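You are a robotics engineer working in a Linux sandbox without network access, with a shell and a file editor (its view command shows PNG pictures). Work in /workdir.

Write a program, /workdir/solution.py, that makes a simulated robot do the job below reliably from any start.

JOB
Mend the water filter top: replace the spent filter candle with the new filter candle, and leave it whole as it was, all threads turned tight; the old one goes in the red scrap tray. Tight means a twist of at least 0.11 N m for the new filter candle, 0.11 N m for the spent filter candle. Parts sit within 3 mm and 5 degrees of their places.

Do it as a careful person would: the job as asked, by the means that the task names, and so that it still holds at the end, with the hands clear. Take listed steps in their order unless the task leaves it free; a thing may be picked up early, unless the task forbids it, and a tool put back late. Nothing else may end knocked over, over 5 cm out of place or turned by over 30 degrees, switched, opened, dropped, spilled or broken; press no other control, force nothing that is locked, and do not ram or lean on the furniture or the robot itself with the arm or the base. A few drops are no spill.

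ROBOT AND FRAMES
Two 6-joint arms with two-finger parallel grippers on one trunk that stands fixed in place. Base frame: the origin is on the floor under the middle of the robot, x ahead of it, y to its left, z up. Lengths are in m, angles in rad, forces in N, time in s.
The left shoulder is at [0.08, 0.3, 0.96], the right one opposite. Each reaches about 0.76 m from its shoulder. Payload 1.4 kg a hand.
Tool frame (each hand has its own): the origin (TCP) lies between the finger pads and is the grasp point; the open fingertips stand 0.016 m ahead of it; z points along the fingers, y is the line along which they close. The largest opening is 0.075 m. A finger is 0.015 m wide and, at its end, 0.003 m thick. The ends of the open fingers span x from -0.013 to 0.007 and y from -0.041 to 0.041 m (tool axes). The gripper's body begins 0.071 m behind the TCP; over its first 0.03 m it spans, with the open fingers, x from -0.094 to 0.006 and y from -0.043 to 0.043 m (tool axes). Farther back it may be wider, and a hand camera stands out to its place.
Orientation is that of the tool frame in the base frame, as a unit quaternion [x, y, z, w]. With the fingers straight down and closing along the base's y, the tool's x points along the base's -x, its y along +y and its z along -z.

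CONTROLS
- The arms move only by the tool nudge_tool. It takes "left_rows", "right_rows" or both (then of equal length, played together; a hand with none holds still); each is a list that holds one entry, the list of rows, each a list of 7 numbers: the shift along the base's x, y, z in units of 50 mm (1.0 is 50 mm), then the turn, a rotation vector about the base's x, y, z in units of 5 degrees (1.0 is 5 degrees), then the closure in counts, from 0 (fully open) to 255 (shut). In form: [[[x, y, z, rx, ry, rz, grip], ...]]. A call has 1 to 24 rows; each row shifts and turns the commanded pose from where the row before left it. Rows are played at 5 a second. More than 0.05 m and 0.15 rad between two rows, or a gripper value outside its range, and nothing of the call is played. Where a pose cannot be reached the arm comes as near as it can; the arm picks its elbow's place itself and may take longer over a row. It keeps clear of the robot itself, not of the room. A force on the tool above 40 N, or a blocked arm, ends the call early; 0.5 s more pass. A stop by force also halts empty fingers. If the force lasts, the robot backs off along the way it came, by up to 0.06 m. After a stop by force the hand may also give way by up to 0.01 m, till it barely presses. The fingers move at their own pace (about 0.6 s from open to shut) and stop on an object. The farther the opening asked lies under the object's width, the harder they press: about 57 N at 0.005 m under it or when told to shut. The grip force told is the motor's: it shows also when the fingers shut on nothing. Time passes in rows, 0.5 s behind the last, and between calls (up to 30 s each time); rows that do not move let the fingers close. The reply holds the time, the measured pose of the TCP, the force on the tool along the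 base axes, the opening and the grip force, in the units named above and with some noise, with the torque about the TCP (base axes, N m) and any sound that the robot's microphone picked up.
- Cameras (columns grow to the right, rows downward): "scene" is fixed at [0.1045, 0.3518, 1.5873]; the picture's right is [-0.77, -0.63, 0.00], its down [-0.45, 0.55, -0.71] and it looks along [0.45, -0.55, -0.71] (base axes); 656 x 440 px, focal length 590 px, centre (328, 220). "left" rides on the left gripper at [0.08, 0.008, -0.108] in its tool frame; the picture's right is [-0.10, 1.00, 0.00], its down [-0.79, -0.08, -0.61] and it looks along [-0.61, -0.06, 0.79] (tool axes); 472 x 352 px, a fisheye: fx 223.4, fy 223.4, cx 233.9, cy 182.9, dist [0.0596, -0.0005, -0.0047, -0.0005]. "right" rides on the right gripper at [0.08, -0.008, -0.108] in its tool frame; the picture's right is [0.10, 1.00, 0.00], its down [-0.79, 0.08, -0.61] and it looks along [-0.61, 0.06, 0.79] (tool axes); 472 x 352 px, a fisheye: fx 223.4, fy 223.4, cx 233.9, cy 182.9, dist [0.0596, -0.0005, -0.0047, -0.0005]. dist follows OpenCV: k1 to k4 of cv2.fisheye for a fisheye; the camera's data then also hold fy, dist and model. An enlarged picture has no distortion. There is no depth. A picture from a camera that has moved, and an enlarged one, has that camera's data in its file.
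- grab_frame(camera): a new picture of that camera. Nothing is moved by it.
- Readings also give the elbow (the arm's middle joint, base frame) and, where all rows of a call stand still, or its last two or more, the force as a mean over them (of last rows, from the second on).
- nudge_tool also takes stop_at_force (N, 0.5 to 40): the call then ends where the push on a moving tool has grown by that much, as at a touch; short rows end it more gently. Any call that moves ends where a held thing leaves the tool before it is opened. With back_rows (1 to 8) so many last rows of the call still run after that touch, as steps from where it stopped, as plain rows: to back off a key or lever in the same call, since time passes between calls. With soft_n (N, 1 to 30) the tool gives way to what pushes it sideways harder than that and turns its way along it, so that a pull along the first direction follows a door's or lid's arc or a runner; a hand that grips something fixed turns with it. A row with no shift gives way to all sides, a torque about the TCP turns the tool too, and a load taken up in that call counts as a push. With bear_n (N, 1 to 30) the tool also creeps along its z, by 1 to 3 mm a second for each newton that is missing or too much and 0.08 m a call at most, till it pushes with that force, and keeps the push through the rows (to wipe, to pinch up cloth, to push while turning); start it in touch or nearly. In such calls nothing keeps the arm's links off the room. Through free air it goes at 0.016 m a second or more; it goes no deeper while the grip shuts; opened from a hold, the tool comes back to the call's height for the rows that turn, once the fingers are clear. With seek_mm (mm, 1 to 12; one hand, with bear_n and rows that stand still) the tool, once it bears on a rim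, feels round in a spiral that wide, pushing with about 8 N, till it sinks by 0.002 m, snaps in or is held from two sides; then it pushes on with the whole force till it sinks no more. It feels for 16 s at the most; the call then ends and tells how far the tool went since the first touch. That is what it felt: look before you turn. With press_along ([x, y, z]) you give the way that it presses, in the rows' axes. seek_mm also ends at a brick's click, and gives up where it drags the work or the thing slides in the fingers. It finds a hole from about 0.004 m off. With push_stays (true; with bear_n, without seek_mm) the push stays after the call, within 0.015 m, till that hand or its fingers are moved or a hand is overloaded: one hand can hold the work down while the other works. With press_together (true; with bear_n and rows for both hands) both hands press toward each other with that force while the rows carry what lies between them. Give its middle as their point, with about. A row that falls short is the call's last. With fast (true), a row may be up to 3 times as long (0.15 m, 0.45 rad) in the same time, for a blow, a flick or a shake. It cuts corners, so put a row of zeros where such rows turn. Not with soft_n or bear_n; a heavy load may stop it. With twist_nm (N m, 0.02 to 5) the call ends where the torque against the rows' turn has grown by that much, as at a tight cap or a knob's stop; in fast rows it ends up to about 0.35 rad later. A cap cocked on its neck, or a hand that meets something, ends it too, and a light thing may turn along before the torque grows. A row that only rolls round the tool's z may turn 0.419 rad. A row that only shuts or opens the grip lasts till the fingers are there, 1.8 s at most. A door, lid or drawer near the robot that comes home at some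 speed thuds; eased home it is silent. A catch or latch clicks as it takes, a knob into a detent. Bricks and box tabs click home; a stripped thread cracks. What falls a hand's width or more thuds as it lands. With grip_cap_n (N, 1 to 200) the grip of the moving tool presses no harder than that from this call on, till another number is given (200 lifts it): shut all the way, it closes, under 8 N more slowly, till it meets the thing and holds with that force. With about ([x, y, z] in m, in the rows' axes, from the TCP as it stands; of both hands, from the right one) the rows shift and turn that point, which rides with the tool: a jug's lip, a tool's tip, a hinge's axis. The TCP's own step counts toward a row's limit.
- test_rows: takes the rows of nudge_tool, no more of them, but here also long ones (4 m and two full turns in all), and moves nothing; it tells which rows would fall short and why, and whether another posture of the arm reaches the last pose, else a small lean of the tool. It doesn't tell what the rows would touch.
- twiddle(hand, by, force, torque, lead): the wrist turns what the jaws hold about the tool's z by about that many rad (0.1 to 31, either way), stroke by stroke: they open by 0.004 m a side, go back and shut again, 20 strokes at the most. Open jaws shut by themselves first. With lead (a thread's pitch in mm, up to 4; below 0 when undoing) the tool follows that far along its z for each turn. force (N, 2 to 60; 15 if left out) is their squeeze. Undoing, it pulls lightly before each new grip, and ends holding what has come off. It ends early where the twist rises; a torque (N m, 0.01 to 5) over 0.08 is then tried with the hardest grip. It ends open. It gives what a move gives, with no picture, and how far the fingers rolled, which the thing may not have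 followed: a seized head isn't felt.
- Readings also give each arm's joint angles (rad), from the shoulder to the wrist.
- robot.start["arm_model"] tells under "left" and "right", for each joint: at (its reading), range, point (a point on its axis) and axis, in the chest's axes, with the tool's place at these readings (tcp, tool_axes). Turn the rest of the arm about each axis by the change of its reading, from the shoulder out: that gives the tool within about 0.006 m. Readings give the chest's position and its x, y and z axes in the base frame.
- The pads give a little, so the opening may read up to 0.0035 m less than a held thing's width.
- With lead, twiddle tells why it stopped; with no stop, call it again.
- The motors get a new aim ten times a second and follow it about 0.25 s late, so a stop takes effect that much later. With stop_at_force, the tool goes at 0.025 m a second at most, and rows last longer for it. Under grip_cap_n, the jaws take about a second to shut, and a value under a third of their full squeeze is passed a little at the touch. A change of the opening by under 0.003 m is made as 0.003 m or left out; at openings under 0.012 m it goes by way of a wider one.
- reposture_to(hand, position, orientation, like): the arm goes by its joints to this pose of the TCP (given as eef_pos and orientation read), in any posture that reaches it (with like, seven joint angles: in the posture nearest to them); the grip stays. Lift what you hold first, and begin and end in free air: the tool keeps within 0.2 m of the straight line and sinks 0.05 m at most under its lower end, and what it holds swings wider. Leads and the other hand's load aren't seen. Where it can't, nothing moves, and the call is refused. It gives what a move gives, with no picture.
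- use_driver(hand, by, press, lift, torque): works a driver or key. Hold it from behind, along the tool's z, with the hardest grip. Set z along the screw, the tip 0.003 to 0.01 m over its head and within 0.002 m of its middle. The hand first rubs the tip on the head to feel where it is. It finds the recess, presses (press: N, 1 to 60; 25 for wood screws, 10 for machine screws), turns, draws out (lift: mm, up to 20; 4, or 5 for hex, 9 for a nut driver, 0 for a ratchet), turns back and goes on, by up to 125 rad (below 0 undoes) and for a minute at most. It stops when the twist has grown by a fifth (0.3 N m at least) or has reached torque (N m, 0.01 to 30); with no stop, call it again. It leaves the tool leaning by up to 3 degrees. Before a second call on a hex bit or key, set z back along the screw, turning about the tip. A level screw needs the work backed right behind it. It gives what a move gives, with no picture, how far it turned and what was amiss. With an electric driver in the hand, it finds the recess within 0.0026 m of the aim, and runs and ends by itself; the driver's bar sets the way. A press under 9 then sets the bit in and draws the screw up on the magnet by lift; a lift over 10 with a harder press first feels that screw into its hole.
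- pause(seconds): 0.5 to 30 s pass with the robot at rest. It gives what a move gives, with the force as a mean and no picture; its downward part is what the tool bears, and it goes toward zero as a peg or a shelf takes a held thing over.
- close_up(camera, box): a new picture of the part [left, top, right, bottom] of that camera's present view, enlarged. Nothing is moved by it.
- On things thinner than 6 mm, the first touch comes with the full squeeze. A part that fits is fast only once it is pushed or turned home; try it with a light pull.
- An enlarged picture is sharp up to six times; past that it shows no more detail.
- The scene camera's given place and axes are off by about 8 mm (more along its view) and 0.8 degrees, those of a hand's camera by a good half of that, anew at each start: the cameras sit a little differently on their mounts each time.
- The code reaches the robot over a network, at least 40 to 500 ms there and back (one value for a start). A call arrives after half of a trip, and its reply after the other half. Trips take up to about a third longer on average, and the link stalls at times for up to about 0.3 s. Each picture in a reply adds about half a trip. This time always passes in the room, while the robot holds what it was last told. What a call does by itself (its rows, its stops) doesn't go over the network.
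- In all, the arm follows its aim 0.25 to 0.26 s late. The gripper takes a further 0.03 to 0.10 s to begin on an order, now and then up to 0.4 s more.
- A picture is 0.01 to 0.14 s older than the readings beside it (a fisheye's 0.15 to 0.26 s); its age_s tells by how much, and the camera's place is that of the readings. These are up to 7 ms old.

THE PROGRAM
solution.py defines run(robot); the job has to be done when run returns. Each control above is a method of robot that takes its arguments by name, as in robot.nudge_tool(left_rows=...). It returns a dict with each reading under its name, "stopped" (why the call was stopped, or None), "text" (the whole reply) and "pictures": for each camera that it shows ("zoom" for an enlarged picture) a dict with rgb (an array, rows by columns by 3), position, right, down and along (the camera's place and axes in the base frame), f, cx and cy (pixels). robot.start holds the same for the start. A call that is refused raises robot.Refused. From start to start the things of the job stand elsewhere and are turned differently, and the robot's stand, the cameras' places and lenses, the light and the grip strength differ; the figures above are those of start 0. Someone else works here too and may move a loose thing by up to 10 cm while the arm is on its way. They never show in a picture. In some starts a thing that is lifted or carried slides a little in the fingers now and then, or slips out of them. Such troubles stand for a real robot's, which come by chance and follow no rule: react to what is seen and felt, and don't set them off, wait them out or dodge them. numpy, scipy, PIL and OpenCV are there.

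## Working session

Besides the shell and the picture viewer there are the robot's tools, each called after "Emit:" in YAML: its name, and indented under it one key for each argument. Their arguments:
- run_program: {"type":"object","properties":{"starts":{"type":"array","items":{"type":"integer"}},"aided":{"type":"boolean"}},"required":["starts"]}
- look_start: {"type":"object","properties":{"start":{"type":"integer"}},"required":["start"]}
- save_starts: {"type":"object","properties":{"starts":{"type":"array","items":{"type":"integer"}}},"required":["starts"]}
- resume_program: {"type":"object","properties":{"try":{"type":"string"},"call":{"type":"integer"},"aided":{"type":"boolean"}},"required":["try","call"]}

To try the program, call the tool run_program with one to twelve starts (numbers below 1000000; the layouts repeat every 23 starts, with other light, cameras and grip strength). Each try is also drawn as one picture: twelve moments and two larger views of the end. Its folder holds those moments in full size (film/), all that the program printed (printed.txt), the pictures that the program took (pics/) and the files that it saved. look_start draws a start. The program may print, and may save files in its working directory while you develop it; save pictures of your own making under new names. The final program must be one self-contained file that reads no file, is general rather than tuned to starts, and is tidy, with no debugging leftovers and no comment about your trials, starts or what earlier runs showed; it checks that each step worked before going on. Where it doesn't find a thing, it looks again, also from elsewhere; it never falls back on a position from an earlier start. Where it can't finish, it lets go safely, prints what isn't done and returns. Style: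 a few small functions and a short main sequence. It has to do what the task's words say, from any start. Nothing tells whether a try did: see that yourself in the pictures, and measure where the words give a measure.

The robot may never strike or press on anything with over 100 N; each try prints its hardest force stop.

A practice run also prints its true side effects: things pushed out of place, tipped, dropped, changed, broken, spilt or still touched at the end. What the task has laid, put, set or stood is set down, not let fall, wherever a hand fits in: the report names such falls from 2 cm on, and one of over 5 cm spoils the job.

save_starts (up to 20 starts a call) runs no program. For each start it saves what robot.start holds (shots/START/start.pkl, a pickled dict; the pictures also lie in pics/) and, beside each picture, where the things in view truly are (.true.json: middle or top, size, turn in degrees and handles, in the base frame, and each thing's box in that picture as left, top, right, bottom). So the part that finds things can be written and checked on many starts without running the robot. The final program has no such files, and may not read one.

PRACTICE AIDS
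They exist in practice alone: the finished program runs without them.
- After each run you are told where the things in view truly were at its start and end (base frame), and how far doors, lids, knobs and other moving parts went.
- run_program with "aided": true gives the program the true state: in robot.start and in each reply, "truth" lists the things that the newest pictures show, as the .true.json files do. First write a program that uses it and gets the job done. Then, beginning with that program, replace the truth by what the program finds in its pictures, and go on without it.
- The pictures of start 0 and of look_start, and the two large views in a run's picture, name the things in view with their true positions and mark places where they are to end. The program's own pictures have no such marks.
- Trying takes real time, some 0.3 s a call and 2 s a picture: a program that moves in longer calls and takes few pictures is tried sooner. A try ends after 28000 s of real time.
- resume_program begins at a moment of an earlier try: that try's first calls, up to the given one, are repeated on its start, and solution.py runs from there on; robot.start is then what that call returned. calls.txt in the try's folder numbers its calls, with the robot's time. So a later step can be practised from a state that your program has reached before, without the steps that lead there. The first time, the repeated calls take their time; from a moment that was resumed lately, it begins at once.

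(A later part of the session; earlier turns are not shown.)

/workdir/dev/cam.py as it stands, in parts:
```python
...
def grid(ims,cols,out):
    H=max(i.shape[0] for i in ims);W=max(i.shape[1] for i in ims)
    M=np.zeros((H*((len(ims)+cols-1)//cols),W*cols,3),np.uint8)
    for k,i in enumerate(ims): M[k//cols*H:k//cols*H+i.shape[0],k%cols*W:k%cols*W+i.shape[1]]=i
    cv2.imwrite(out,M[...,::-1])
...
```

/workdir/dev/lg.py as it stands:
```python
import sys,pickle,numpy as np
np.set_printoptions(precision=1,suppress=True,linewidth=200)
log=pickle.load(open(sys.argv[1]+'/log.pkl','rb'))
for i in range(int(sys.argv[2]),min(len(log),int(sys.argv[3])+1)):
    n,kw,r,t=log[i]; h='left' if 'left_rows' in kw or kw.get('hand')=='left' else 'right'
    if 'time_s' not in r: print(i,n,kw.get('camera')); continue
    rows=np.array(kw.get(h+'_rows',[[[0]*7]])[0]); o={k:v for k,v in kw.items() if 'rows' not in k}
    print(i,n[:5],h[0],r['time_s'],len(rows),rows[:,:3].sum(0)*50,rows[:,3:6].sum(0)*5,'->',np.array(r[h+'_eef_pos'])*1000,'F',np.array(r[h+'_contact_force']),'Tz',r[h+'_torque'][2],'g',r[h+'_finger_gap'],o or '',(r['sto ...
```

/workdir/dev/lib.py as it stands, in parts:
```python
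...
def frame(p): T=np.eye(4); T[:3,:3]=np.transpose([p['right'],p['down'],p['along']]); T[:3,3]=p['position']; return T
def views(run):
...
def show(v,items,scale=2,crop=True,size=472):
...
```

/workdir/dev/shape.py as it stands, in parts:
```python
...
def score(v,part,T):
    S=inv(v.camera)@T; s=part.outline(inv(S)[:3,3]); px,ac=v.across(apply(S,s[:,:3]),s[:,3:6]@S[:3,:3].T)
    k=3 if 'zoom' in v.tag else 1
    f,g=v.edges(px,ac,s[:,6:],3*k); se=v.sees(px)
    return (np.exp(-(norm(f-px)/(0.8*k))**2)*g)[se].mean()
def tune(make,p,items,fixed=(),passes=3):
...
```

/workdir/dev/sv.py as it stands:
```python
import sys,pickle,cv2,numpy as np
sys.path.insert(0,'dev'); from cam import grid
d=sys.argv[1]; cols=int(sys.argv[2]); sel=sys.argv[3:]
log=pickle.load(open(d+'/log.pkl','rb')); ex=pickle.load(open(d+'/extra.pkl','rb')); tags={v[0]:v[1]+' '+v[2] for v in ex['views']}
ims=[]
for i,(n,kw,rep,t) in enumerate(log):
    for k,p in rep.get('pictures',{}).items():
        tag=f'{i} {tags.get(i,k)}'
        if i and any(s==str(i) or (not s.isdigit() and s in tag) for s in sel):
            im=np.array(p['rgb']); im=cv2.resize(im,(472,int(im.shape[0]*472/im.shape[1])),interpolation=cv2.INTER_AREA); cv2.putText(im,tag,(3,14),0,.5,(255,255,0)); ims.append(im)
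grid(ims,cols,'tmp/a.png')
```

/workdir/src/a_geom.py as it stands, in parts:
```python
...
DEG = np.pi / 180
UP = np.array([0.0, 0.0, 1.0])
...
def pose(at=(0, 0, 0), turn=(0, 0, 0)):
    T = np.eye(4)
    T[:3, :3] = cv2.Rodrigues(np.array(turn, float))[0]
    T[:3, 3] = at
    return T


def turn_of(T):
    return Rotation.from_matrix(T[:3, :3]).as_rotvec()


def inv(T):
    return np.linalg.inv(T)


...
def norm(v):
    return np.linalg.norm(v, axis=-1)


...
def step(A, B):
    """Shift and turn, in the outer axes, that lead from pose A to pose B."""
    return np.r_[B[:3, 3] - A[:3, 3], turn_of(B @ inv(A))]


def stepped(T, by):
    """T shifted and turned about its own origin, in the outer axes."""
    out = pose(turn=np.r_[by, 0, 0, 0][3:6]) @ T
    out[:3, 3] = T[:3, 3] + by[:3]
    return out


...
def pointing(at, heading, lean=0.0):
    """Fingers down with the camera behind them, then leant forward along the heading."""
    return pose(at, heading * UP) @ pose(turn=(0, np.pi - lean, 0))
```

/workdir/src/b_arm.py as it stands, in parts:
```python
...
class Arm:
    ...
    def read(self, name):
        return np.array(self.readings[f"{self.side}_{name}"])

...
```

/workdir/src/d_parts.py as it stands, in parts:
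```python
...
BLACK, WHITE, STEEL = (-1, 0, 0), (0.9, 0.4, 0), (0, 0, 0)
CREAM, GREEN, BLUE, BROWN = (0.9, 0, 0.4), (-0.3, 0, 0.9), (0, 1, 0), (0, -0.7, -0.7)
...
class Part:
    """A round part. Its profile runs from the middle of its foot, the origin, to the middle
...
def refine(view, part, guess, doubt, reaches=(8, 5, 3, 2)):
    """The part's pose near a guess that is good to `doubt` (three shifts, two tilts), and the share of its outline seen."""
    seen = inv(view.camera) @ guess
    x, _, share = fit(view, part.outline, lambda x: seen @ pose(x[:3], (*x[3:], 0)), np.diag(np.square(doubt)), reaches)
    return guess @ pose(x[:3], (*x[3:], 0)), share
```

Emit:
resume_program:
  try: "runs/007_start0"
  call: 109
  aided: true

```text
start 0: the program ran to its end; ended at 289 s after 144 calls; force stops 0; side effects: fl old is still touched; picture: runs/009_start0/film.png
truly, at the start (base frame, m): chamber lid middle [0.547, -0.31, 0.889], turned -90.0 degrees; new filter candle middle [0.505, 0.145, 0.774], turned 13.0 degrees; red scrap tray top [0.532, -0.123, 0.751], turned 66.0 degrees; filter chamber middle [0.547, -0.31, 0.808], turned -90.0 degrees; scrap tray middle [0.532, -0.123, 0.762], turned -24.0 degrees; filter work board middle [0.547, -0.11, 0.748], turned -90.0 degrees
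truly, at the end (base frame, m): candle cage middle [0.421, -0.235, 0.794], turned -82.0 degrees; strainer dish middle [0.45, -0.478, 0.757], turned -116.0 degrees; carbon cartridge middle [0.451, -0.478, 0.766], turned -116.0 degrees; chamber lid middle [0.461, -0.671, 0.76], turned -131.0 degrees; new filter candle middle [0.505, 0.145, 0.774], turned 13.0 degrees; spent filter candle middle [0.539, -0.318, 0.921], turned 8.0 degrees; red scrap tray top [0.532, -0.123, 0.751], turned 66.0 degrees; filter chamber middle [0.545, -0.315, 0.808], turned -47.0 degrees; scrap tray middle [0.532, -0.123, 0.762], turned -24.0 degrees; filter work board middle [0.547, -0.11, 0.748], turned -90.0 degrees; leaflet middle [0.83, -0.104, 0.868], turned -90.0 degrees
.3 e [ 0.1  0.5 -0.5 -0.2 -0.1 -0.2] W [14.6 -1.   1.6] 0.40 F [-0.9 -0.3 -0.5] -0.07 0.0522  
      T ([3.0, -204.0, 61.0], -48.0, 0) ([3.0, -204.0, 54.0], -88.0, 0)
      T ([3.0, -204.0, 61.0], -48.0, 0) ([3.0, -204.0, 54.0], -88.0, 0)
      seen [   1.8 -204.8   19.5] [0.2 0.  0. ] 0.67
116 pull 256.5 [   1.7 -208.5   80.6] hd 90.7 e [ 0.  -0.6 -1.2  1.5  0.   0.3] W [18.4 -1.5  6.3] 0.49 F [ 5.7  1.  -4. ] 0.01 0.0522  
      T ([2.0, -205.0, 61.0], -47.0, 0) ([2.0, -205.0, 54.0], -88.0, 0)
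118 back 257.3 [   1.3 -208.3   79.7] hd 90.7 e [ 0.   0.4 -0.5  0.2  0.   0.3] W [14.  -1.   1.9] 0.32 F [6.4 0.3 1.3] 0.02 0.0522  
121 return 266.8 [   1.1 -201.3   77.6] hd -89.4 e [ 0.  -0.2  0.1 -0.2 -0.1  0.2] W [-3.6  0.1 -0.2] 0.03 F [-4.8  0.2 -0.6] 0.02 0.0643  
      T ([2.0, -204.0, 61.0], -47.0, 0) ([2.0, -204.0, 54.0], -88.0, 0)
      seen [   4.4 -204.3   19.2] [-0.3 -0.2  0. ] 0.68
123 shut 268.3 [   2.9 -201.2   77.7] hd -89.7 e [ 0.   0.  -0.2  0.4 -0.1 -0.1] W [4.5 0.2 1.1] -0.06 F [-1.1 -0.6  1. ] 0.03 0.0522  
124 turn-30 271.3 [   0.3 -203.    78.1] hd -30.0 e [ 0.1  0.7 -1.3  1.1 -0.1 -0.3] W [23.3 -0.2  3.5] -0.15 F [ 3.7  0.4 -0.5] -0.02 0.0522  
      T ([2.0, -205.0, 61.0], -47.0, 0) ([2.0, -204.0, 54.0], -27.0, 0)
126 turn30 274.4 [  -0.2 -206.1   77.8] hd 30.0 e [ 0.   0.7 -1.4  1.1  0.2 -0.4] W [24.9 -1.7  3.7] 0.43 F [-2.3  0.9  1.1] -0.04 0.0522  
      T ([2.0, -205.0, 61.0], -47.0, 0) ([2.0, -205.0, 54.0], 32.0, 0)
128 turn90 277.5 [   1.6 -208.3   78.2] hd 90.1 e [ 0.2  0.4 -0.9  0.   0.4 -0.3] W [20.2 -1.5  3.2] 0.61 F [-5.4  0.7  0.4] -0.03 0.0522  
      T ([2.0, -205.0, 61.0], -47.0, 0) ([2.0, -205.0, 54.0], 92.0, 1)
      T ([2.0, -205.0, 61.0], -47.0, 0) ([2.0, -205.0, 54.0], 92.0, 1)
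      seen [   1.1 -205.4   19.8] [0.1 0.2 0. ] 0.69
131 pull 278.7 [   1.9 -209.4   85.3] hd 90.5 e [ 0.1 -0.2 -1.   1.1  0.5  0.3] W [17.3 -1.2  5. ] 0.49 F [ 1.8  0.1 -2.3] 0.01 0.0522  
      T ([2.0, -205.0, 61.0], -47.0, 0) ([3.0, -205.0, 60.0], 93.0, 1)
133 back 279.9 [   0.9 -208.6   78.9] hd 90.3 e [ 0.1  0.6 -1.2  0.9  0.6 -0.1] W [27.2 -2.3  4.5] 0.84 F [ 4.8  0.4 -2.4] 0.01 0.0525  
134 pull 281.0 [  -2.2 -208.1   97.5] hd 90.4 e [ 0.  -1.  -0.6  0.3  0.6 -0. ] W [ 2.5 -0.2  3.6] 0.09 F [-3.8  0.4 -0.8] 0.02 0.0522  
      T ([-2.0, -205.0, 61.0], -47.0, 0) ([-2.0, -205.0, 73.0], 93.0, 1)
      T ([-2.0, -205.0, 61.0], -47.0, 0) ([5.0, -207.0, 189.0], 8.0, 3)
      T ([-2.0, -205.0, 61.0], -47.0, 0) ([-1.0, -145.0, 186.0], 8.0, 3)
```

```bash
cd /workdir; head -75 runs/009_start0/printed.txt | tail -71 | python3 -c "
import sys,re
out=''
for l in sys.stdin:
    l=l.rstrip(); l=re.sub(r' +',' ',l); l=re.sub(r'W \[.*?\] \S+','',l).replace('.0,',',').replace('.0]',']')
    out+=(' '+l if l.startswith(' T') else '\n'+l)
print(out)"; grep -E "pull|seen" runs/009_start0/printed.txt | tail -22 | cut -c1-60; python3 dev/sv.py runs/009_start0 3 held floor side out
```

```text
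chest axes: [[1, 0, 0], [0, 1, 0], [0, 0, 1]]
2 high 113.4 [ -4.6 -200.1 141.2] hd 0.2 e [-0.1 -0. -0.2 0. -0.3 -0.2]  F [1.7 0.4 0.2] -0.04 0.0746  T ([0, -200, 61], -90, 0) ([0, -200, 48], -90, 0)
 seen [ -0.3 -200.1 12.4] [0.2 0.2 0. ] 0.74
5 hover 115.7 [ -4.1 -199.9 102.7] hd 0.4 e [ 0.1 0.6 -0.8 0.6 0.4 0.1]  F [0.4 0.5 2. ] -0.04 0.0637  T ([0, -200, 61], -90, 0) ([0, -200, 48], -90, 0)
 seen [ -1.2 -198.9 9.6] [ 0.7 -0.2 0. ] 0.73
11 at0 120.1 [ -6.6 -198.1 66.7] hd 0.6 e [-0.1 -0.3 0.1 -0.3 0.1 0.2]  F [-0.6 0.2 1. ] -0.04 0.0637
14 at 125.9 [ -1.6 -194.6 68.1] hd -89.7 e [ 0. -0.2 0.2 -0.3 -0. -0.1]  F [-5.7 -1.4 0.4] 0.0 0.0637  T ([0, -200, 61], -90, 0) ([0, -200, 48], -90, 0)
 seen [ 2.3 -197.9 14.3] [-0.4 -0.3 0. ] 0.38
16 shut 127.4 [ 0.9 -194.5 68.5] hd -89.6 e [ 0. -0.3 0.6 -0.1 -0. 0. ]  F [-3.8 -0.7 0.1] -0.04 0.0525
17 turn-88 128.2 [ 2.3 -195.2 69. ] hd -88.5 e [ 0.2 -0.2 -0.5 0.6 -0. -0.7]  F [-6.8 -1.2 -0.8] -0.12 0.0525  T ([1, -201, 61], -89, 0) ([1, -201, 48], -89, 0)
19 turn-86 129.2 [ 4.3 -195.1 69.4] hd -86.3 e [ 0.2 -0.4 -0.1 0.8 -0. -0.5]  F [ 2.9 -1. -2.5] -0.14 0.0525  T ([3, -201, 61], -87, 0) ([3, -201, 48], -87, 0)
21 turn-84 130.3 [ 4.5 -195.2 69.1] hd -84.9 e [ 0.2 -0.7 0.5 0.2 -0.1 -1.3]  F [-0.4 -1.5 -1.1] -0.14 0.0525  T ([4, -201, 61], -85, 0) ([4, -201, 48], -85, 0)
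23 turn-82 131.3 [ 5.1 -195.2 69.3] hd -82.5 e [ 0.1 -0.9 0.7 0.3 -0.1 -0.9]  F [ 0.5 -0.7 -3.1] -0.12 0.0525  T ([4, -201, 61], -83, 0) ([4, -201, 48], -83, 0)
25 turn-80 132.4 [ 4.4 -194.8 69.5] hd -80.7 e [ 0. -0.6 0.1 0.6 -0.1 -1.1]  F [ 4.7 -0.6 -1.2] -0.18 0.0525  T ([4, -201, 61], -81, 0) ([4, -201, 48], -81, 0)
27 turn-77 133.6 [ 4.4 -194.7 69.7] hd -77.8 e [ 0. -0.5 0.1 0.7 -0.1 -1.1]  F [ 7.5 0.4 -1.3] -0.07 0.0525  T ([4, -200, 61], -79, 0) ([4, -200, 48], -78, 0)
29 turn-74 134.9 [ 4.2 -194.2 69.4] hd -74.5 e [ 0. -0.7 0.4 0.4 -0.2 -1. ]  F [ 2.7 -0.7 -2.9] -0.13 0.0525  T ([4, -200, 61], -76, 0) ([4, -200, 48], -75, 0)
31 turn-70 136.1 [ 3.6 -193.8 69.6] hd -70.5 e [-0.1 -0.4 -0.1 0.9 -0.2 -1. ]  F [ 7.4 0.1 -1.6] -0.08 0.0525  T ([3, -199, 61], -73, 0) ([3, -199, 48], -71, 0)
33 turn-60 138.0 [ 2.5 -195.3 69.2] hd -61.0 e [ 0.1 -0.5 -0.1 0.7 -0.3 -1.4]  F [ 3.6 -0.1 -1.7] -0.19 0.0525  T ([3, -199, 61], -66, 0) ([3, -199, 48], -61, 0)
35 turn0 141.1 [ -0.3 -197.2 69. ] hd 0.2 e [ 0. -0.5 -0.2 0.9 0.1 -0.3]  F [-1.3 -0.1 -2.7] -0.06 0.0525  T ([3, -199, 61], -55, 0) ([3, -199, 48], 0, 0)
37 turn90 144.2 [ 1.6 -202.4 69.6] hd 90.2 e [ 0.1 -0.4 -0. 0.1 0.1 -0.1]  F [-4.6 -0.3 -2.2] -0.03 0.0525  T ([2, -197, 61], -54, 0) ([2, -197, 49], 90, 0)  T ([2, -197, 61], -54, 0) ([2, -197, 49], 90, 0)
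 seen [ 1.3 -198.3 14.3] [ 0.3 -0. 0. ] 0.26
40 pull 145.4 [ 0.7 -202.7 70.6] hd 90.7 e [ 0. -1. -1.4 1.8 0.1 0.4]  F [-1.8 0.1 -6.1] -0.03 0.0525  T ([2, -198, 61], -54, 0) ([2, -198, 49], 91, 0)
42 back 146.3 [ 1.3 -202.4 69.9] hd 90.6 e [ 0. -0.4 -0.1 0.2 -0. 0.2]  F [ 1.9 0.5 -2.2] 0.04 0.0525
46 return 156.4 [ 0.4 -195.2 72.4] hd -89.8 e [ 0.2 -0.3 0.2 -0.3 0.2 -0. ]  F [-2.9 0.3 0.6] 0.01 0.0646  T ([2, -198, 61], -54, 0) ([2, -198, 49], 90, 0)
 seen [ 1.9 -198.6 12.6] [-0.4 -0.4 0. ] 0.60
48 shut 157.9 [ 2.5 -195.4 72.7] hd -90.1 e [ 0.2 -0.2 0.2 0.1 0.2 -0.3]  F [ 1.7 0.5 -0.2] 0.07 0.0525
49 turn-30 160.9 [ -1. -196. 72.5] hd -29.8 e [-0.1 0.5 -0.6 0.6 -0.1 -0.3]  F [ 3.3 0.2 -0.7] -0.05 0.0525  T ([1, -198, 61], -54, 0) ([1, -198, 49], 151, 0)
51 turn30 164.0 [ -1.8 -199.3 72.9] hd 29.8 e [-0.1 0.5 -0.5 0.3 0. -0.7]  F [-1. -0.1 1.2] -0.04 0.0525  T ([1, -198, 61], -54, 0) ([1, -198, 49], -150, 0)
53 turn90 167.1 [ 1.3 -201.1 73.5] hd 90.1 e [-0.1 -0.1 0.6 -0.7 0.2 -0.4]  F [-3.4 0.1 -0.9] -0.03 0.0525  T ([1, -198, 61], -54, 0) ([1, -198, 50], -90, 0)  T ([1, -198, 61], -54, 0) ([1, -198, 50], -90, 0)
 seen [ 0.8 -197.9 15.4] [ 0.2 -0. 0. ] 0.48
56 pull 168.3 [ 0.1 -202.3 75.1] hd 90.4 e [ 0.1 -1.2 -0.5 0.9 0.1 0.1]  F [ 1.8 -0.5 -5.7] 0.0 0.0525  T ([1, -198, 62], -54, 0) ([1, -198, 50], -89, 0)
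58 back 169.2 [ 0.1 -200.5 73.7] hd 90.4 e [-0.1 -0. -0.1 -0. 0.1 -0.1]  F [-2.9 -0.5 -1.2] 0.05 0.0525
61 return 178.6 [ 2.4 -193.8 75.1] hd -89.7 e [ 0. 0.3 -0.4 0.5 0.1 0. ]  F [-4.6 -0.5 -0.6] 0.05 0.0643  T ([1, -198, 61], -54, 0) ([1, -198, 50], -89, 0)
 seen [ 2.9 -197. 14.9] [-0.3 -0.9 0. ] 0.64
63 shut 180.1 [ 2.4 -193.5 75.7] hd -89.6 e [-0.1 -0.3 1. -0.5 -0. 0. ]  F [-5.5 -0.6 -0.7] 0.0 0.0522
64 turn-30 183.1 [ -0.6 -195.6 76.2] hd -29.8 e [ 0.1 0.3 -0.1 -0. -0.1 -0.1]  F [4.5 0.3 1. ] -0.05 0.0522  T ([2, -199, 61], -53, 0) ([2, -199, 50], -30, 0)
66 turn30 186.2 [ -1.5 -200.3 75.9] hd 29.9 e [ 0.2 0.4 -0.3 -0.1 -0. -0.4]  F [-2.9 0.3 1. ] -0.01 0.0522  T ([2, -199, 61], -53, 0) ([2, -199, 50], 30, 0)
68 turn90 189.3 [ 1.4 -201.7 76.4] hd 90.0 e [ 0. 0.2 0.2 -0.6 -0.3 -0.5]  F [-8. 0.2 0.5] -0.04 0.0522  T ([2, -199, 61], -53, 0) ([2, -199, 51], 90, 0)  T ([2, -199, 61], -53, 0) ([2, -199, 51], 90, 0)
 seen [ 0.7 -199. 16.3] [0.1 0.2 0. ] 0.61
71 pull 190.3 [ 0.3 -203.3 77.6] hd 90.6 e [-0. -0.9 -0.6 0.9 -0.2 0.2]  F [-1.8 -0.2 -6. ] -0.02 0.0522  T ([2, -199, 61], -53, 0) ([2, -199, 51], 91, 0)
73 back 191.2 [ 0.7 -203.4 77.3] hd 90.4 e [-0. 0.2 0.2 -0.2 -0.2 -0. ]  F [ 6.7 -0.7 0.6] 0.01 0.0522
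76 return 200.3 [ 1.9 -194.8 76.8] hd -89.4 e [-0.1 0.2 -0.1 0.2 -0.3 0.1]  F [-4.2 -1.2 0.3] 0.06 0.0643  T ([2, -199, 61], -53, 0) ([2, -199, 51], 91, 0)
      seen [   2.3 -197.9   14.3] [-0.4 -0.3  0. ] 0.38
      seen [   1.3 -198.3   14.3] [ 0.3 -0.   0. ] 0.26
40 pull 145.4 [   0.7 -202.7   70.6] hd 90.7 e [ 0.  -1.  -1
      seen [   1.9 -198.6   12.6] [-0.4 -0.4  0. ] 0.60
      seen [   0.8 -197.9   15.4] [ 0.2 -0.   0. ] 0.48
56 pull 168.3 [   0.1 -202.3   75.1] hd 90.4 e [ 0.1 -1.2 -0
      seen [   2.9 -197.    14.9] [-0.3 -0.9  0. ] 0.64
      seen [   0.7 -199.    16.3] [0.1 0.2 0. ] 0.61
71 pull 190.3 [   0.3 -203.3   77.6] hd 90.6 e [-0.  -0.9 -0
      seen [   4.5 -197.8   16.2] [-0.2 -1.   0. ] 0.63
      seen [   1.9 -200.9   17.3] [0.  0.1 0. ] 0.71
86 pull 212.3 [   1.6 -204.6   78.8] hd 90.7 e [-0.2 -1.1 -0
      seen [   5.6 -199.6   17.6] [-0.1 -0.7  0. ] 0.66
      seen [   3.7 -203.3   18.4] [ 0.  -0.1  0. ] 0.73
101 pull 234.2 [   2.3 -207.3   79.1] hd 90.7 e [-0.  -1.1 -
      seen [   4.3 -203.2   18.4] [-0.5 -0.9  0. ] 0.69
      seen [   1.8 -204.8   19.5] [0.2 0.  0. ] 0.67
116 pull 256.5 [   1.7 -208.5   80.6] hd 90.7 e [ 0.  -0.6 -
      seen [   4.4 -204.3   19.2] [-0.3 -0.2  0. ] 0.68
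      seen [   1.1 -205.4   19.8] [0.1 0.2 0. ] 0.69
131 pull 278.7 [   1.9 -209.4   85.3] hd 90.5 e [ 0.1 -0.2 -
134 pull 281.0 [  -2.2 -208.1   97.5] hd 90.4 e [ 0.  -1.  -
```

View /workdir/tmp/a.png

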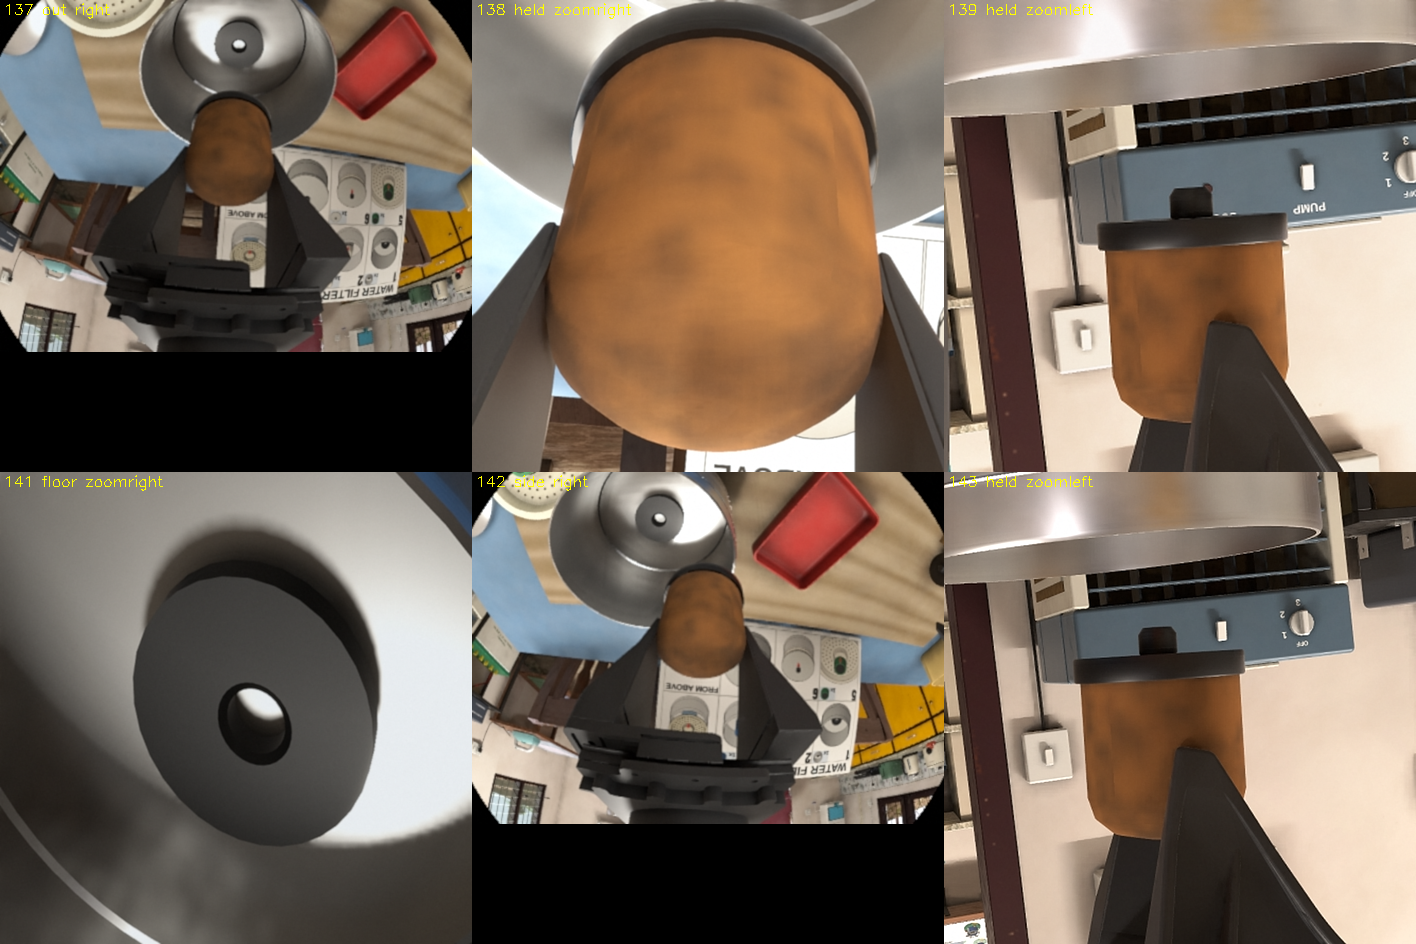

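```bash
cd /workdir; cat > dev/p3.py <<'E'
exec(open('/workdir/dev/shape.py').read())
V=views('runs/009_start0'); V7=views('runs/007_start0'); V8=views('runs/008_start0'); ims=[]
def go(make,p,items,fixed=(),show_=(0,)):
    part,Ts=tune(make,p,items,fixed)
    for k in show_: v=items[k][0]; ims.append(show(v,[(part,Ts[k])],3 if 'zoom' not in v.tag else 1))
def held(v): return v.camera@inv(v.mount)@inv(pointing(.052*UP,0,15*DEG)@pose((.002,0,-.008)))@pose((0,0,-.002))
cd=lambda s,b,rb,r,c1,r2,c2,r3: Part('c',(0,0,BLACK),(4.5,0,BLACK),(6,1.5,BLACK),(6,s,BLACK),(rb,s,BLACK),(rb,b,BLACK),(r,b,BROWN),(r,c1,BROWN),(r2,c2,BROWN),(r3,69,BROWN),(0,69))
H=held(V[137]); H2=held(V[142])
go(cd,dict(s=10,b=18,rb=28.5,r=26.5,c1=60,r2=24,c2=66,r3=16),[(V[137],H),(V[139],stepped(H,np.r_[-.002,-.005,0])),(V[143],stepped(H2,np.r_[-.002,-.005,0])),(V[3],pose((0,-.2,.0135))),(V[6],pose((0,-.2,.0135)))],('rb',),(0,1,2,3))
DARK=(-.5,0,0)
ch=lambda ri,rf,zf,rb,zb,rh: Part('h',(0,0,STEEL),(85,0,STEEL),(85,122,STEEL),(ri,122,STEEL),(rf,zf,STEEL),(rb,zf,BLACK),(rb,zb,BLACK),(rh,zb,(-1.5,0,0)),(0,zb-8))
c=pose((-.002,-.205,0))
go(ch,dict(ri=83,rf=82,zf=10,rb=28,zb=23,rh=8),[(V[137],c),(V[142],c),(V[141],c),(V[3],pose((0,-.2,0))),(V8[2],pose((0,-.2,0)))],(),(0,1,2,4))
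grid(ims,4,'tmp/a.png')
E
time python3 dev/p3.py
```

```text
0.549 {'s': 10, 'b': 18, 'rb': 28.5, 'r': 28.5, 'c1': 56, 'r2': 26, 'c2': 66, 'r3': 20}
0.609 {'s': 9, 'b': 18, 'rb': 28.5, 'r': 28.5, 'c1': 56, 'r2': 26, 'c2': 66, 'r3': 22}
0.620 {'s': 9, 'b': 18, 'rb': 28.5, 'r': 28.5, 'c1': 56, 'r2': 26, 'c2': 66, 'r3': 22}
137 out right [ 2.8133  1.2271 -1.9149] [ 2.6744 -2.5175 -0.0922] 0.60
139 held zoomleft [-2.9813 22.9178  3.2013] [-8.2564 -0.4542  0.2253] 0.39
143 held zoomleft [  6.9078 -24.8634   8.5371] [-0.0375 -1.5477  0.0029] 0.73
3 high right [  6.8552   0.3521 -13.7181] [0.3263 3.6188 0.0065] 0.66
6 hover right [  6.8895   1.572  -13.1509] [0.5375 1.0124 0.0025] 0.71
0.437 {'ri': 87, 'rf': 82, 'zf': 10, 'rb': 28, 'zb': 27, 'rh': 8}
0.504 {'ri': 87, 'rf': 82, 'zf': 8, 'rb': 29, 'zb': 27, 'rh': 9}
0.524 {'ri': 87, 'rf': 82, 'zf': 8.5, 'rb': 29, 'zb': 26.5, 'rh': 9}
137 out right [-7.4622  4.5033 13.4328] [ 2.5091  1.2073 -0.0115] 0.12
142 side right [-5.3658  2.3926 -3.2258] [-3.0669  0.5989  0.0644] 0.63
141 floor zoomright [-4.6276  4.8993  1.6807] [0.0438 0.2976 0.0087] 0.80
3 high right [-0.7346 -0.0806  5.6367] [ 0.4366 -0.4048 -0.0049] 0.56
2 high right [-4.2128 -0.8918  6.374 ] [-2.661   2.4009  0.0043] 0.49
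real	0m41.678s
user	0m40.809s
sys	0m0.840s
```

```bash
cd /workdir; cat > dev/p3.py <<'E'
exec(open('/workdir/dev/shape.py').read())
V=views('runs/009_start0'); V8=views('runs/008_start0'); ims=[]
def go(part,items,D):
    for v,T0 in items:
        z='zoom' in v.tag
        T,s=refine(v,part,T0,D,(8,5,3,2) if not z else (30,20,12,8,5,3)); print(v.tag,(T[:3,3]-T0[:3,3])*1000,turn_of(T@inv(T0))/DEG,'%.2f'%score(v,part,T))
        ims.append(show(v,[(part,T)],1 if z else 3))
def held(v): return v.camera@inv(v.mount)@inv(pointing(.052*UP,0,15*DEG)@pose((.002,0,-.008)))@pose((0,0,-.002))
cd=Part('c',(0,0,BLACK),(4.5,0,BLACK),(6,1.5,BLACK),(6,9,BLACK),(28.5,9,BLACK),(28.5,17,BLACK),(26.5,17,BROWN),(26.5,57.5,BROWN),(23.5,64.5,BROWN),(13,68.3,BROWN),(0,69))
H=held(V[137]); H2=held(V[142])
go(cd,[(V[137],H),(V[138],H),(V[143],stepped(H2,np.r_[-.002,-.005,0])),(V[6],pose((0,-.2,.0135)))],[.004,.004,.004,.03,.03])
ch=Part('h',(0,0,STEEL),(85,0,STEEL),(85,122,STEEL),(83,122,STEEL),(83,10,STEEL),(28.5,10,BLACK),(28.5,22.5,BLACK),(8,22.5,(-1.5,0,0)),(0,15))
c=pose((-.002,-.205,0))
go(ch,[(V[137],c),(V[142],c),(V[141],c),(V[3],pose((0,-.2,0)))],[.004,.004,.004,.02,.02])
grid(ims,4,'tmp/a.png')
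E
time python3 dev/p3.py
```

```text
137 out right [-0.4696  1.1216  3.7938] [ 1.324  -3.4431 -0.0814] 0.54
138 held zoomright [2.0384 0.8662 5.9307] [ 0.3193 -3.2202 -0.0472] 0.67
143 held zoomleft [ 0.5672 -0.5006  8.3673] [-0.2635 -1.6011 -0.0031] 0.76
6 hover right [-2.0256  1.3309 -2.5728] [0.8944 2.3819 0.    ] 0.56
137 out right [-4.465   6.0402  4.3912] [0.7023 0.807  0.    ] 0.15
142 side right [-6.4259  3.5591 -1.7913] [0.9028 2.9366 0.    ] 0.39
141 floor zoomright [-6.832   6.4879 10.8453] [2.1172 1.3969 0.    ] 0.63
3 high right [-1.3344 -0.065   1.2038] [0.3381 0.92   0.    ] 0.48
real	0m3.027s
user	0m2.672s
sys	0m0.545s
```

View /workdir/tmp/a.png

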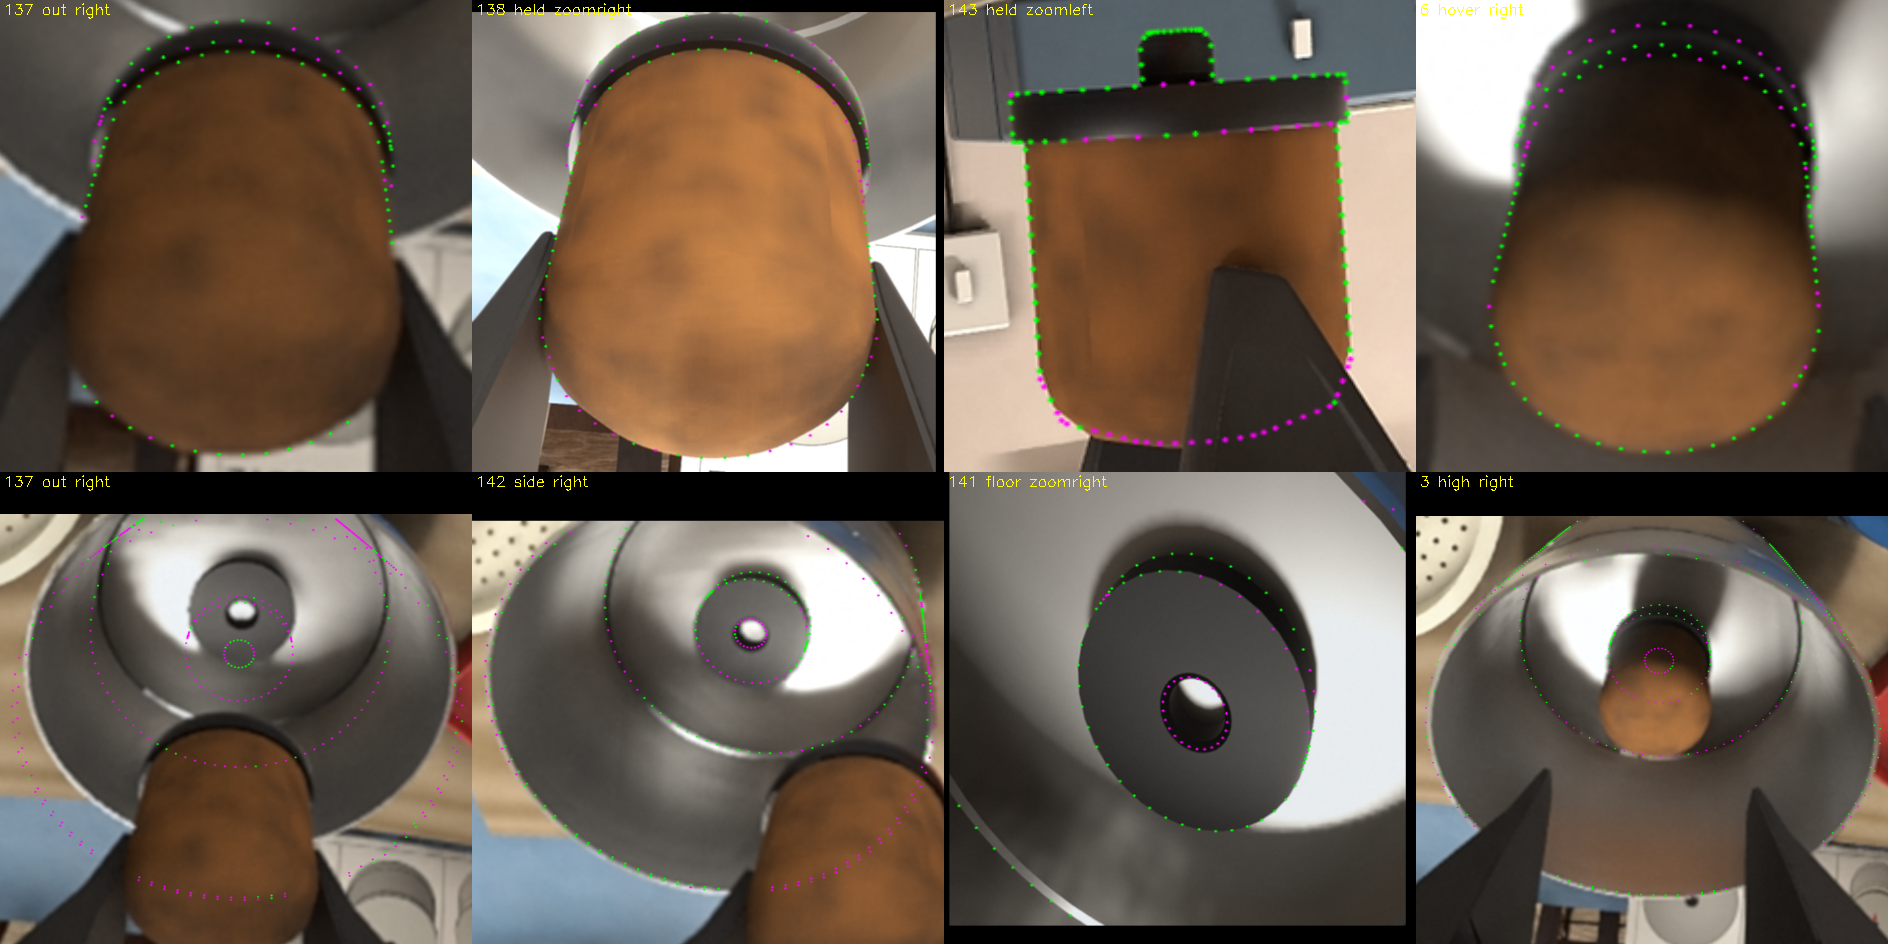

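```bash
cd /workdir; cat > dev/p4.py <<'E'
exec(open('/workdir/dev/lib.py').read())
run=sys.argv[1]
log=pickle.load(open(run+'/log.pkl','rb')); st=pickle.load(open('shots/'+run.split('start')[1]+'/start.pkl','rb')); rd={}
def rp(r,s='right'): return pose(r[s+'_eef_pos'],Rotation.from_quat(r[s+'_orientation']).as_rotvec())
M=inv(rp(st))@frame(st['pictures']['right'])
for i,(n,kw,r,t) in enumerate(log):
    rd.update(r)
    if n=='grab_frame' and kw['camera']=='right':
        p=r['pictures']['right']; d=step(rp(rd),frame(p)@inv(M))
        if norm(d[:3])>.0007 or i>134: print(i,(d[:3]*1000).round(1),(d[3:]/DEG).round(2),p.get('age_s'),[k for k in r if k not in('pictures',)])
print({k:v for k,v in p.items() if k!='rgb'})
E
python3 dev/p4.py runs/009_start0; python3 dev/lg.py runs/009_start0 134 144
```

```text
6 [-0.4  0.1 -1.2] [0.01 0.15 0.06] 0.212 ['stopped', 'text', 'taken', 'truth']
15 [ 0.7  0.7 -0. ] [ 0.01 -0.   -0.01] 0.208 ['stopped', 'text', 'taken', 'truth']
18 [-0.   0.9 -0. ] [-0.04  0.03  0.06] 0.212 ['stopped', 'text', 'taken', 'truth']
20 [ 0.5  0.9 -0. ] [ 0.05 -0.01  0.1 ] 0.214 ['stopped', 'text', 'taken', 'truth']
22 [ 0.1  1.  -0.4] [-0.07  0.06  0.01] 0.216 ['stopped', 'text', 'taken', 'truth']
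24 [-0.2  1.  -0.1] [ 0.    0.07 -0.04] 0.195 ['stopped', 'text', 'taken', 'truth']
26 [ 0.   0.8 -0.3] [ 0.01 -0.03  0.07] 0.207 ['stopped', 'text', 'taken', 'truth']
28 [-0.3  1.2 -0.3] [0.08 0.03 0.29] 0.218 ['stopped', 'text', 'taken', 'truth']
30 [ 0.1  0.8 -0.4] [-0.07  0.01 -0.04] 0.196 ['stopped', 'text', 'taken', 'truth']
32 [-0.2  0.9 -0.1] [-0.    0.14  0.09] 0.218 ['stopped', 'text', 'taken', 'truth']
34 [ 0.1  0.7 -0.2] [-0.    0.07 -0.02] 0.226 ['stopped', 'text', 'taken', 'truth']
41 [ 0.6 -0.2 -0.3] [-0.02 -0.    0.02] 0.225 ['stopped', 'text', 'taken', 'truth']
47 [ 0.2  0.8 -0. ] [ 0.07 -0.07 -0.02] 0.211 ['stopped', 'text', 'taken', 'truth']
55 [ 0.5 -1.1 -0.4] [ 0.03 -0.03 -0.07] 0.205 ['stopped', 'text', 'taken', 'truth']
57 [ 0.7  0.1 -0.5] [-0.02  0.13  0.06] 0.217 ['stopped', 'text', 'taken', 'truth']
62 [ 0.2  1.  -0.2] [0.   0.02 0.11] 0.213 ['stopped', 'text', 'taken', 'truth']
69 [ 0.7 -1.3 -0.2] [-0.07 -0.04 -0.05] 0.221 ['stopped', 'text', 'taken', 'truth']
70 [ 0.7 -0.9 -0.1] [-0.06 -0.06  0.01] 0.21 ['stopped', 'text', 'taken', 'truth']
72 [ 0.8 -0.3 -0.3] [ 0.03 -0.04  0.01] 0.223 ['stopped', 'text', 'taken', 'truth']
77 [ 0.1  0.8 -0.3] [-0.01 -0.01  0.07] 0.196 ['stopped', 'text', 'taken', 'truth']
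82 [ 0.2 -0.6 -0.3] [-0.09  0.04 -0.09] 0.216 ['stopped', 'text', 'taken', 'truth']
84 [ 0.5 -0.2 -0.4] [-0.06  0.07  0.02] 0.197 ['stopped', 'text', 'taken', 'truth']
85 [ 0.5 -0.1 -0.5] [-0.06  0.07  0.02] 0.22 ['stopped', 'text', 'taken', 'truth']
87 [ 0.8 -0.3 -0.1] [-0.01 -0.02  0.03] 0.199 ['stopped', 'text', 'taken', 'truth']
107 [ 0.2  1.3 -0.2] [0.01 0.05 0.01] 0.211 ['stopped', 'text', 'taken', 'truth']
114 [ 0.5 -0.1 -0.7] [-0.16  0.02 -0.11] 0.204 ['stopped', 'text', 'taken', 'truth']
115 [ 0.4 -0.1 -0.7] [-0.16  0.04 -0.11] 0.217 ['stopped', 'text', 'taken', 'truth']
117 [ 0.7 -0.3 -0.2] [-0.12 -0.03  0.06] 0.197 ['stopped', 'text', 'taken', 'truth']
122 [-0.1  0.8  0.2] [ 0.03  0.02 -0.04] 0.213 ['stopped', 'text', 'taken', 'truth']
130 [ 0.6 -0.  -0.4] [-0.1  -0.04 -0.05] 0.22 ['stopped', 'text', 'taken', 'truth']
132 [ 0.4 -0.1 -0.7] [-0.05  0.01  0.06] 0.212 ['stopped', 'text', 'taken', 'truth']
135 [ 0.7  0.1 -0.2] [-0.12  0.01  0.04] 0.222 ['stopped', 'text', 'taken', 'truth']
137 [ 0.1  0.1 -0. ] [-0.03 -0.02  0.05] 0.208 ['stopped', 'text', 'taken', 'truth']
142 [1.6 0.2 2.6] [-0.02 -0.65 -0.03] 0.219 ['stopped', 'text', 'taken', 'truth']
{'position': array([ 0.4479, -0.2705,  1.0361]), 'right': array([-0.1617,  0.9866, -0.0241]), 'down': array([0.6228, 0.1208, 0.773 ]), 'along': array([ 0.7655,  0.1099, -0.634 ]), 'f': 223.4, 'cx': 233.9, 'cy': 182.9, 'fy': 223.4, 'dist': array([ 0.0596, -0.0005, -0.0047, -0.0005]), 'model': 'fisheye', 'age_s': 0.219}
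134 nudge r 281.0 3 [-1.6  0.1 20.2] [0.1 1.3 0. ] -> [ 549.1 -315.9  838.2] F [-3.8  0.4 -0.8] Tz 0.02 g 0.0522  
135 grab_frame right
136 nudge r 286.6 24 [-4.9  0.4 99.5] [ -3.5   2.5 -89.5] -> [ 542.9 -316.6  937.3] F [ 3.9 -0.4 -1.3] Tz 0.04 g 0.0522  
137 grab_frame right
138 close_up right
139 close_up left
140 nudge r 287.9 2 [ 3.5 58.4  8.9] [-0.8 -2.1 -0.2] -> [ 547.1 -256.5  946.4] F [-2.5 -0.3 -0.8] Tz 0.07 g 0.0522  
141 close_up right
142 grab_frame right
143 close_up left
144 nudge r 289.1 2 [ -1.1 -61.1   1.2] [0.9 0.5 0.5] -> [ 546.1 -317.7  943.4] F [-1.5 -0.1 -2.6] Tz -0.06 g 0.0522  
```

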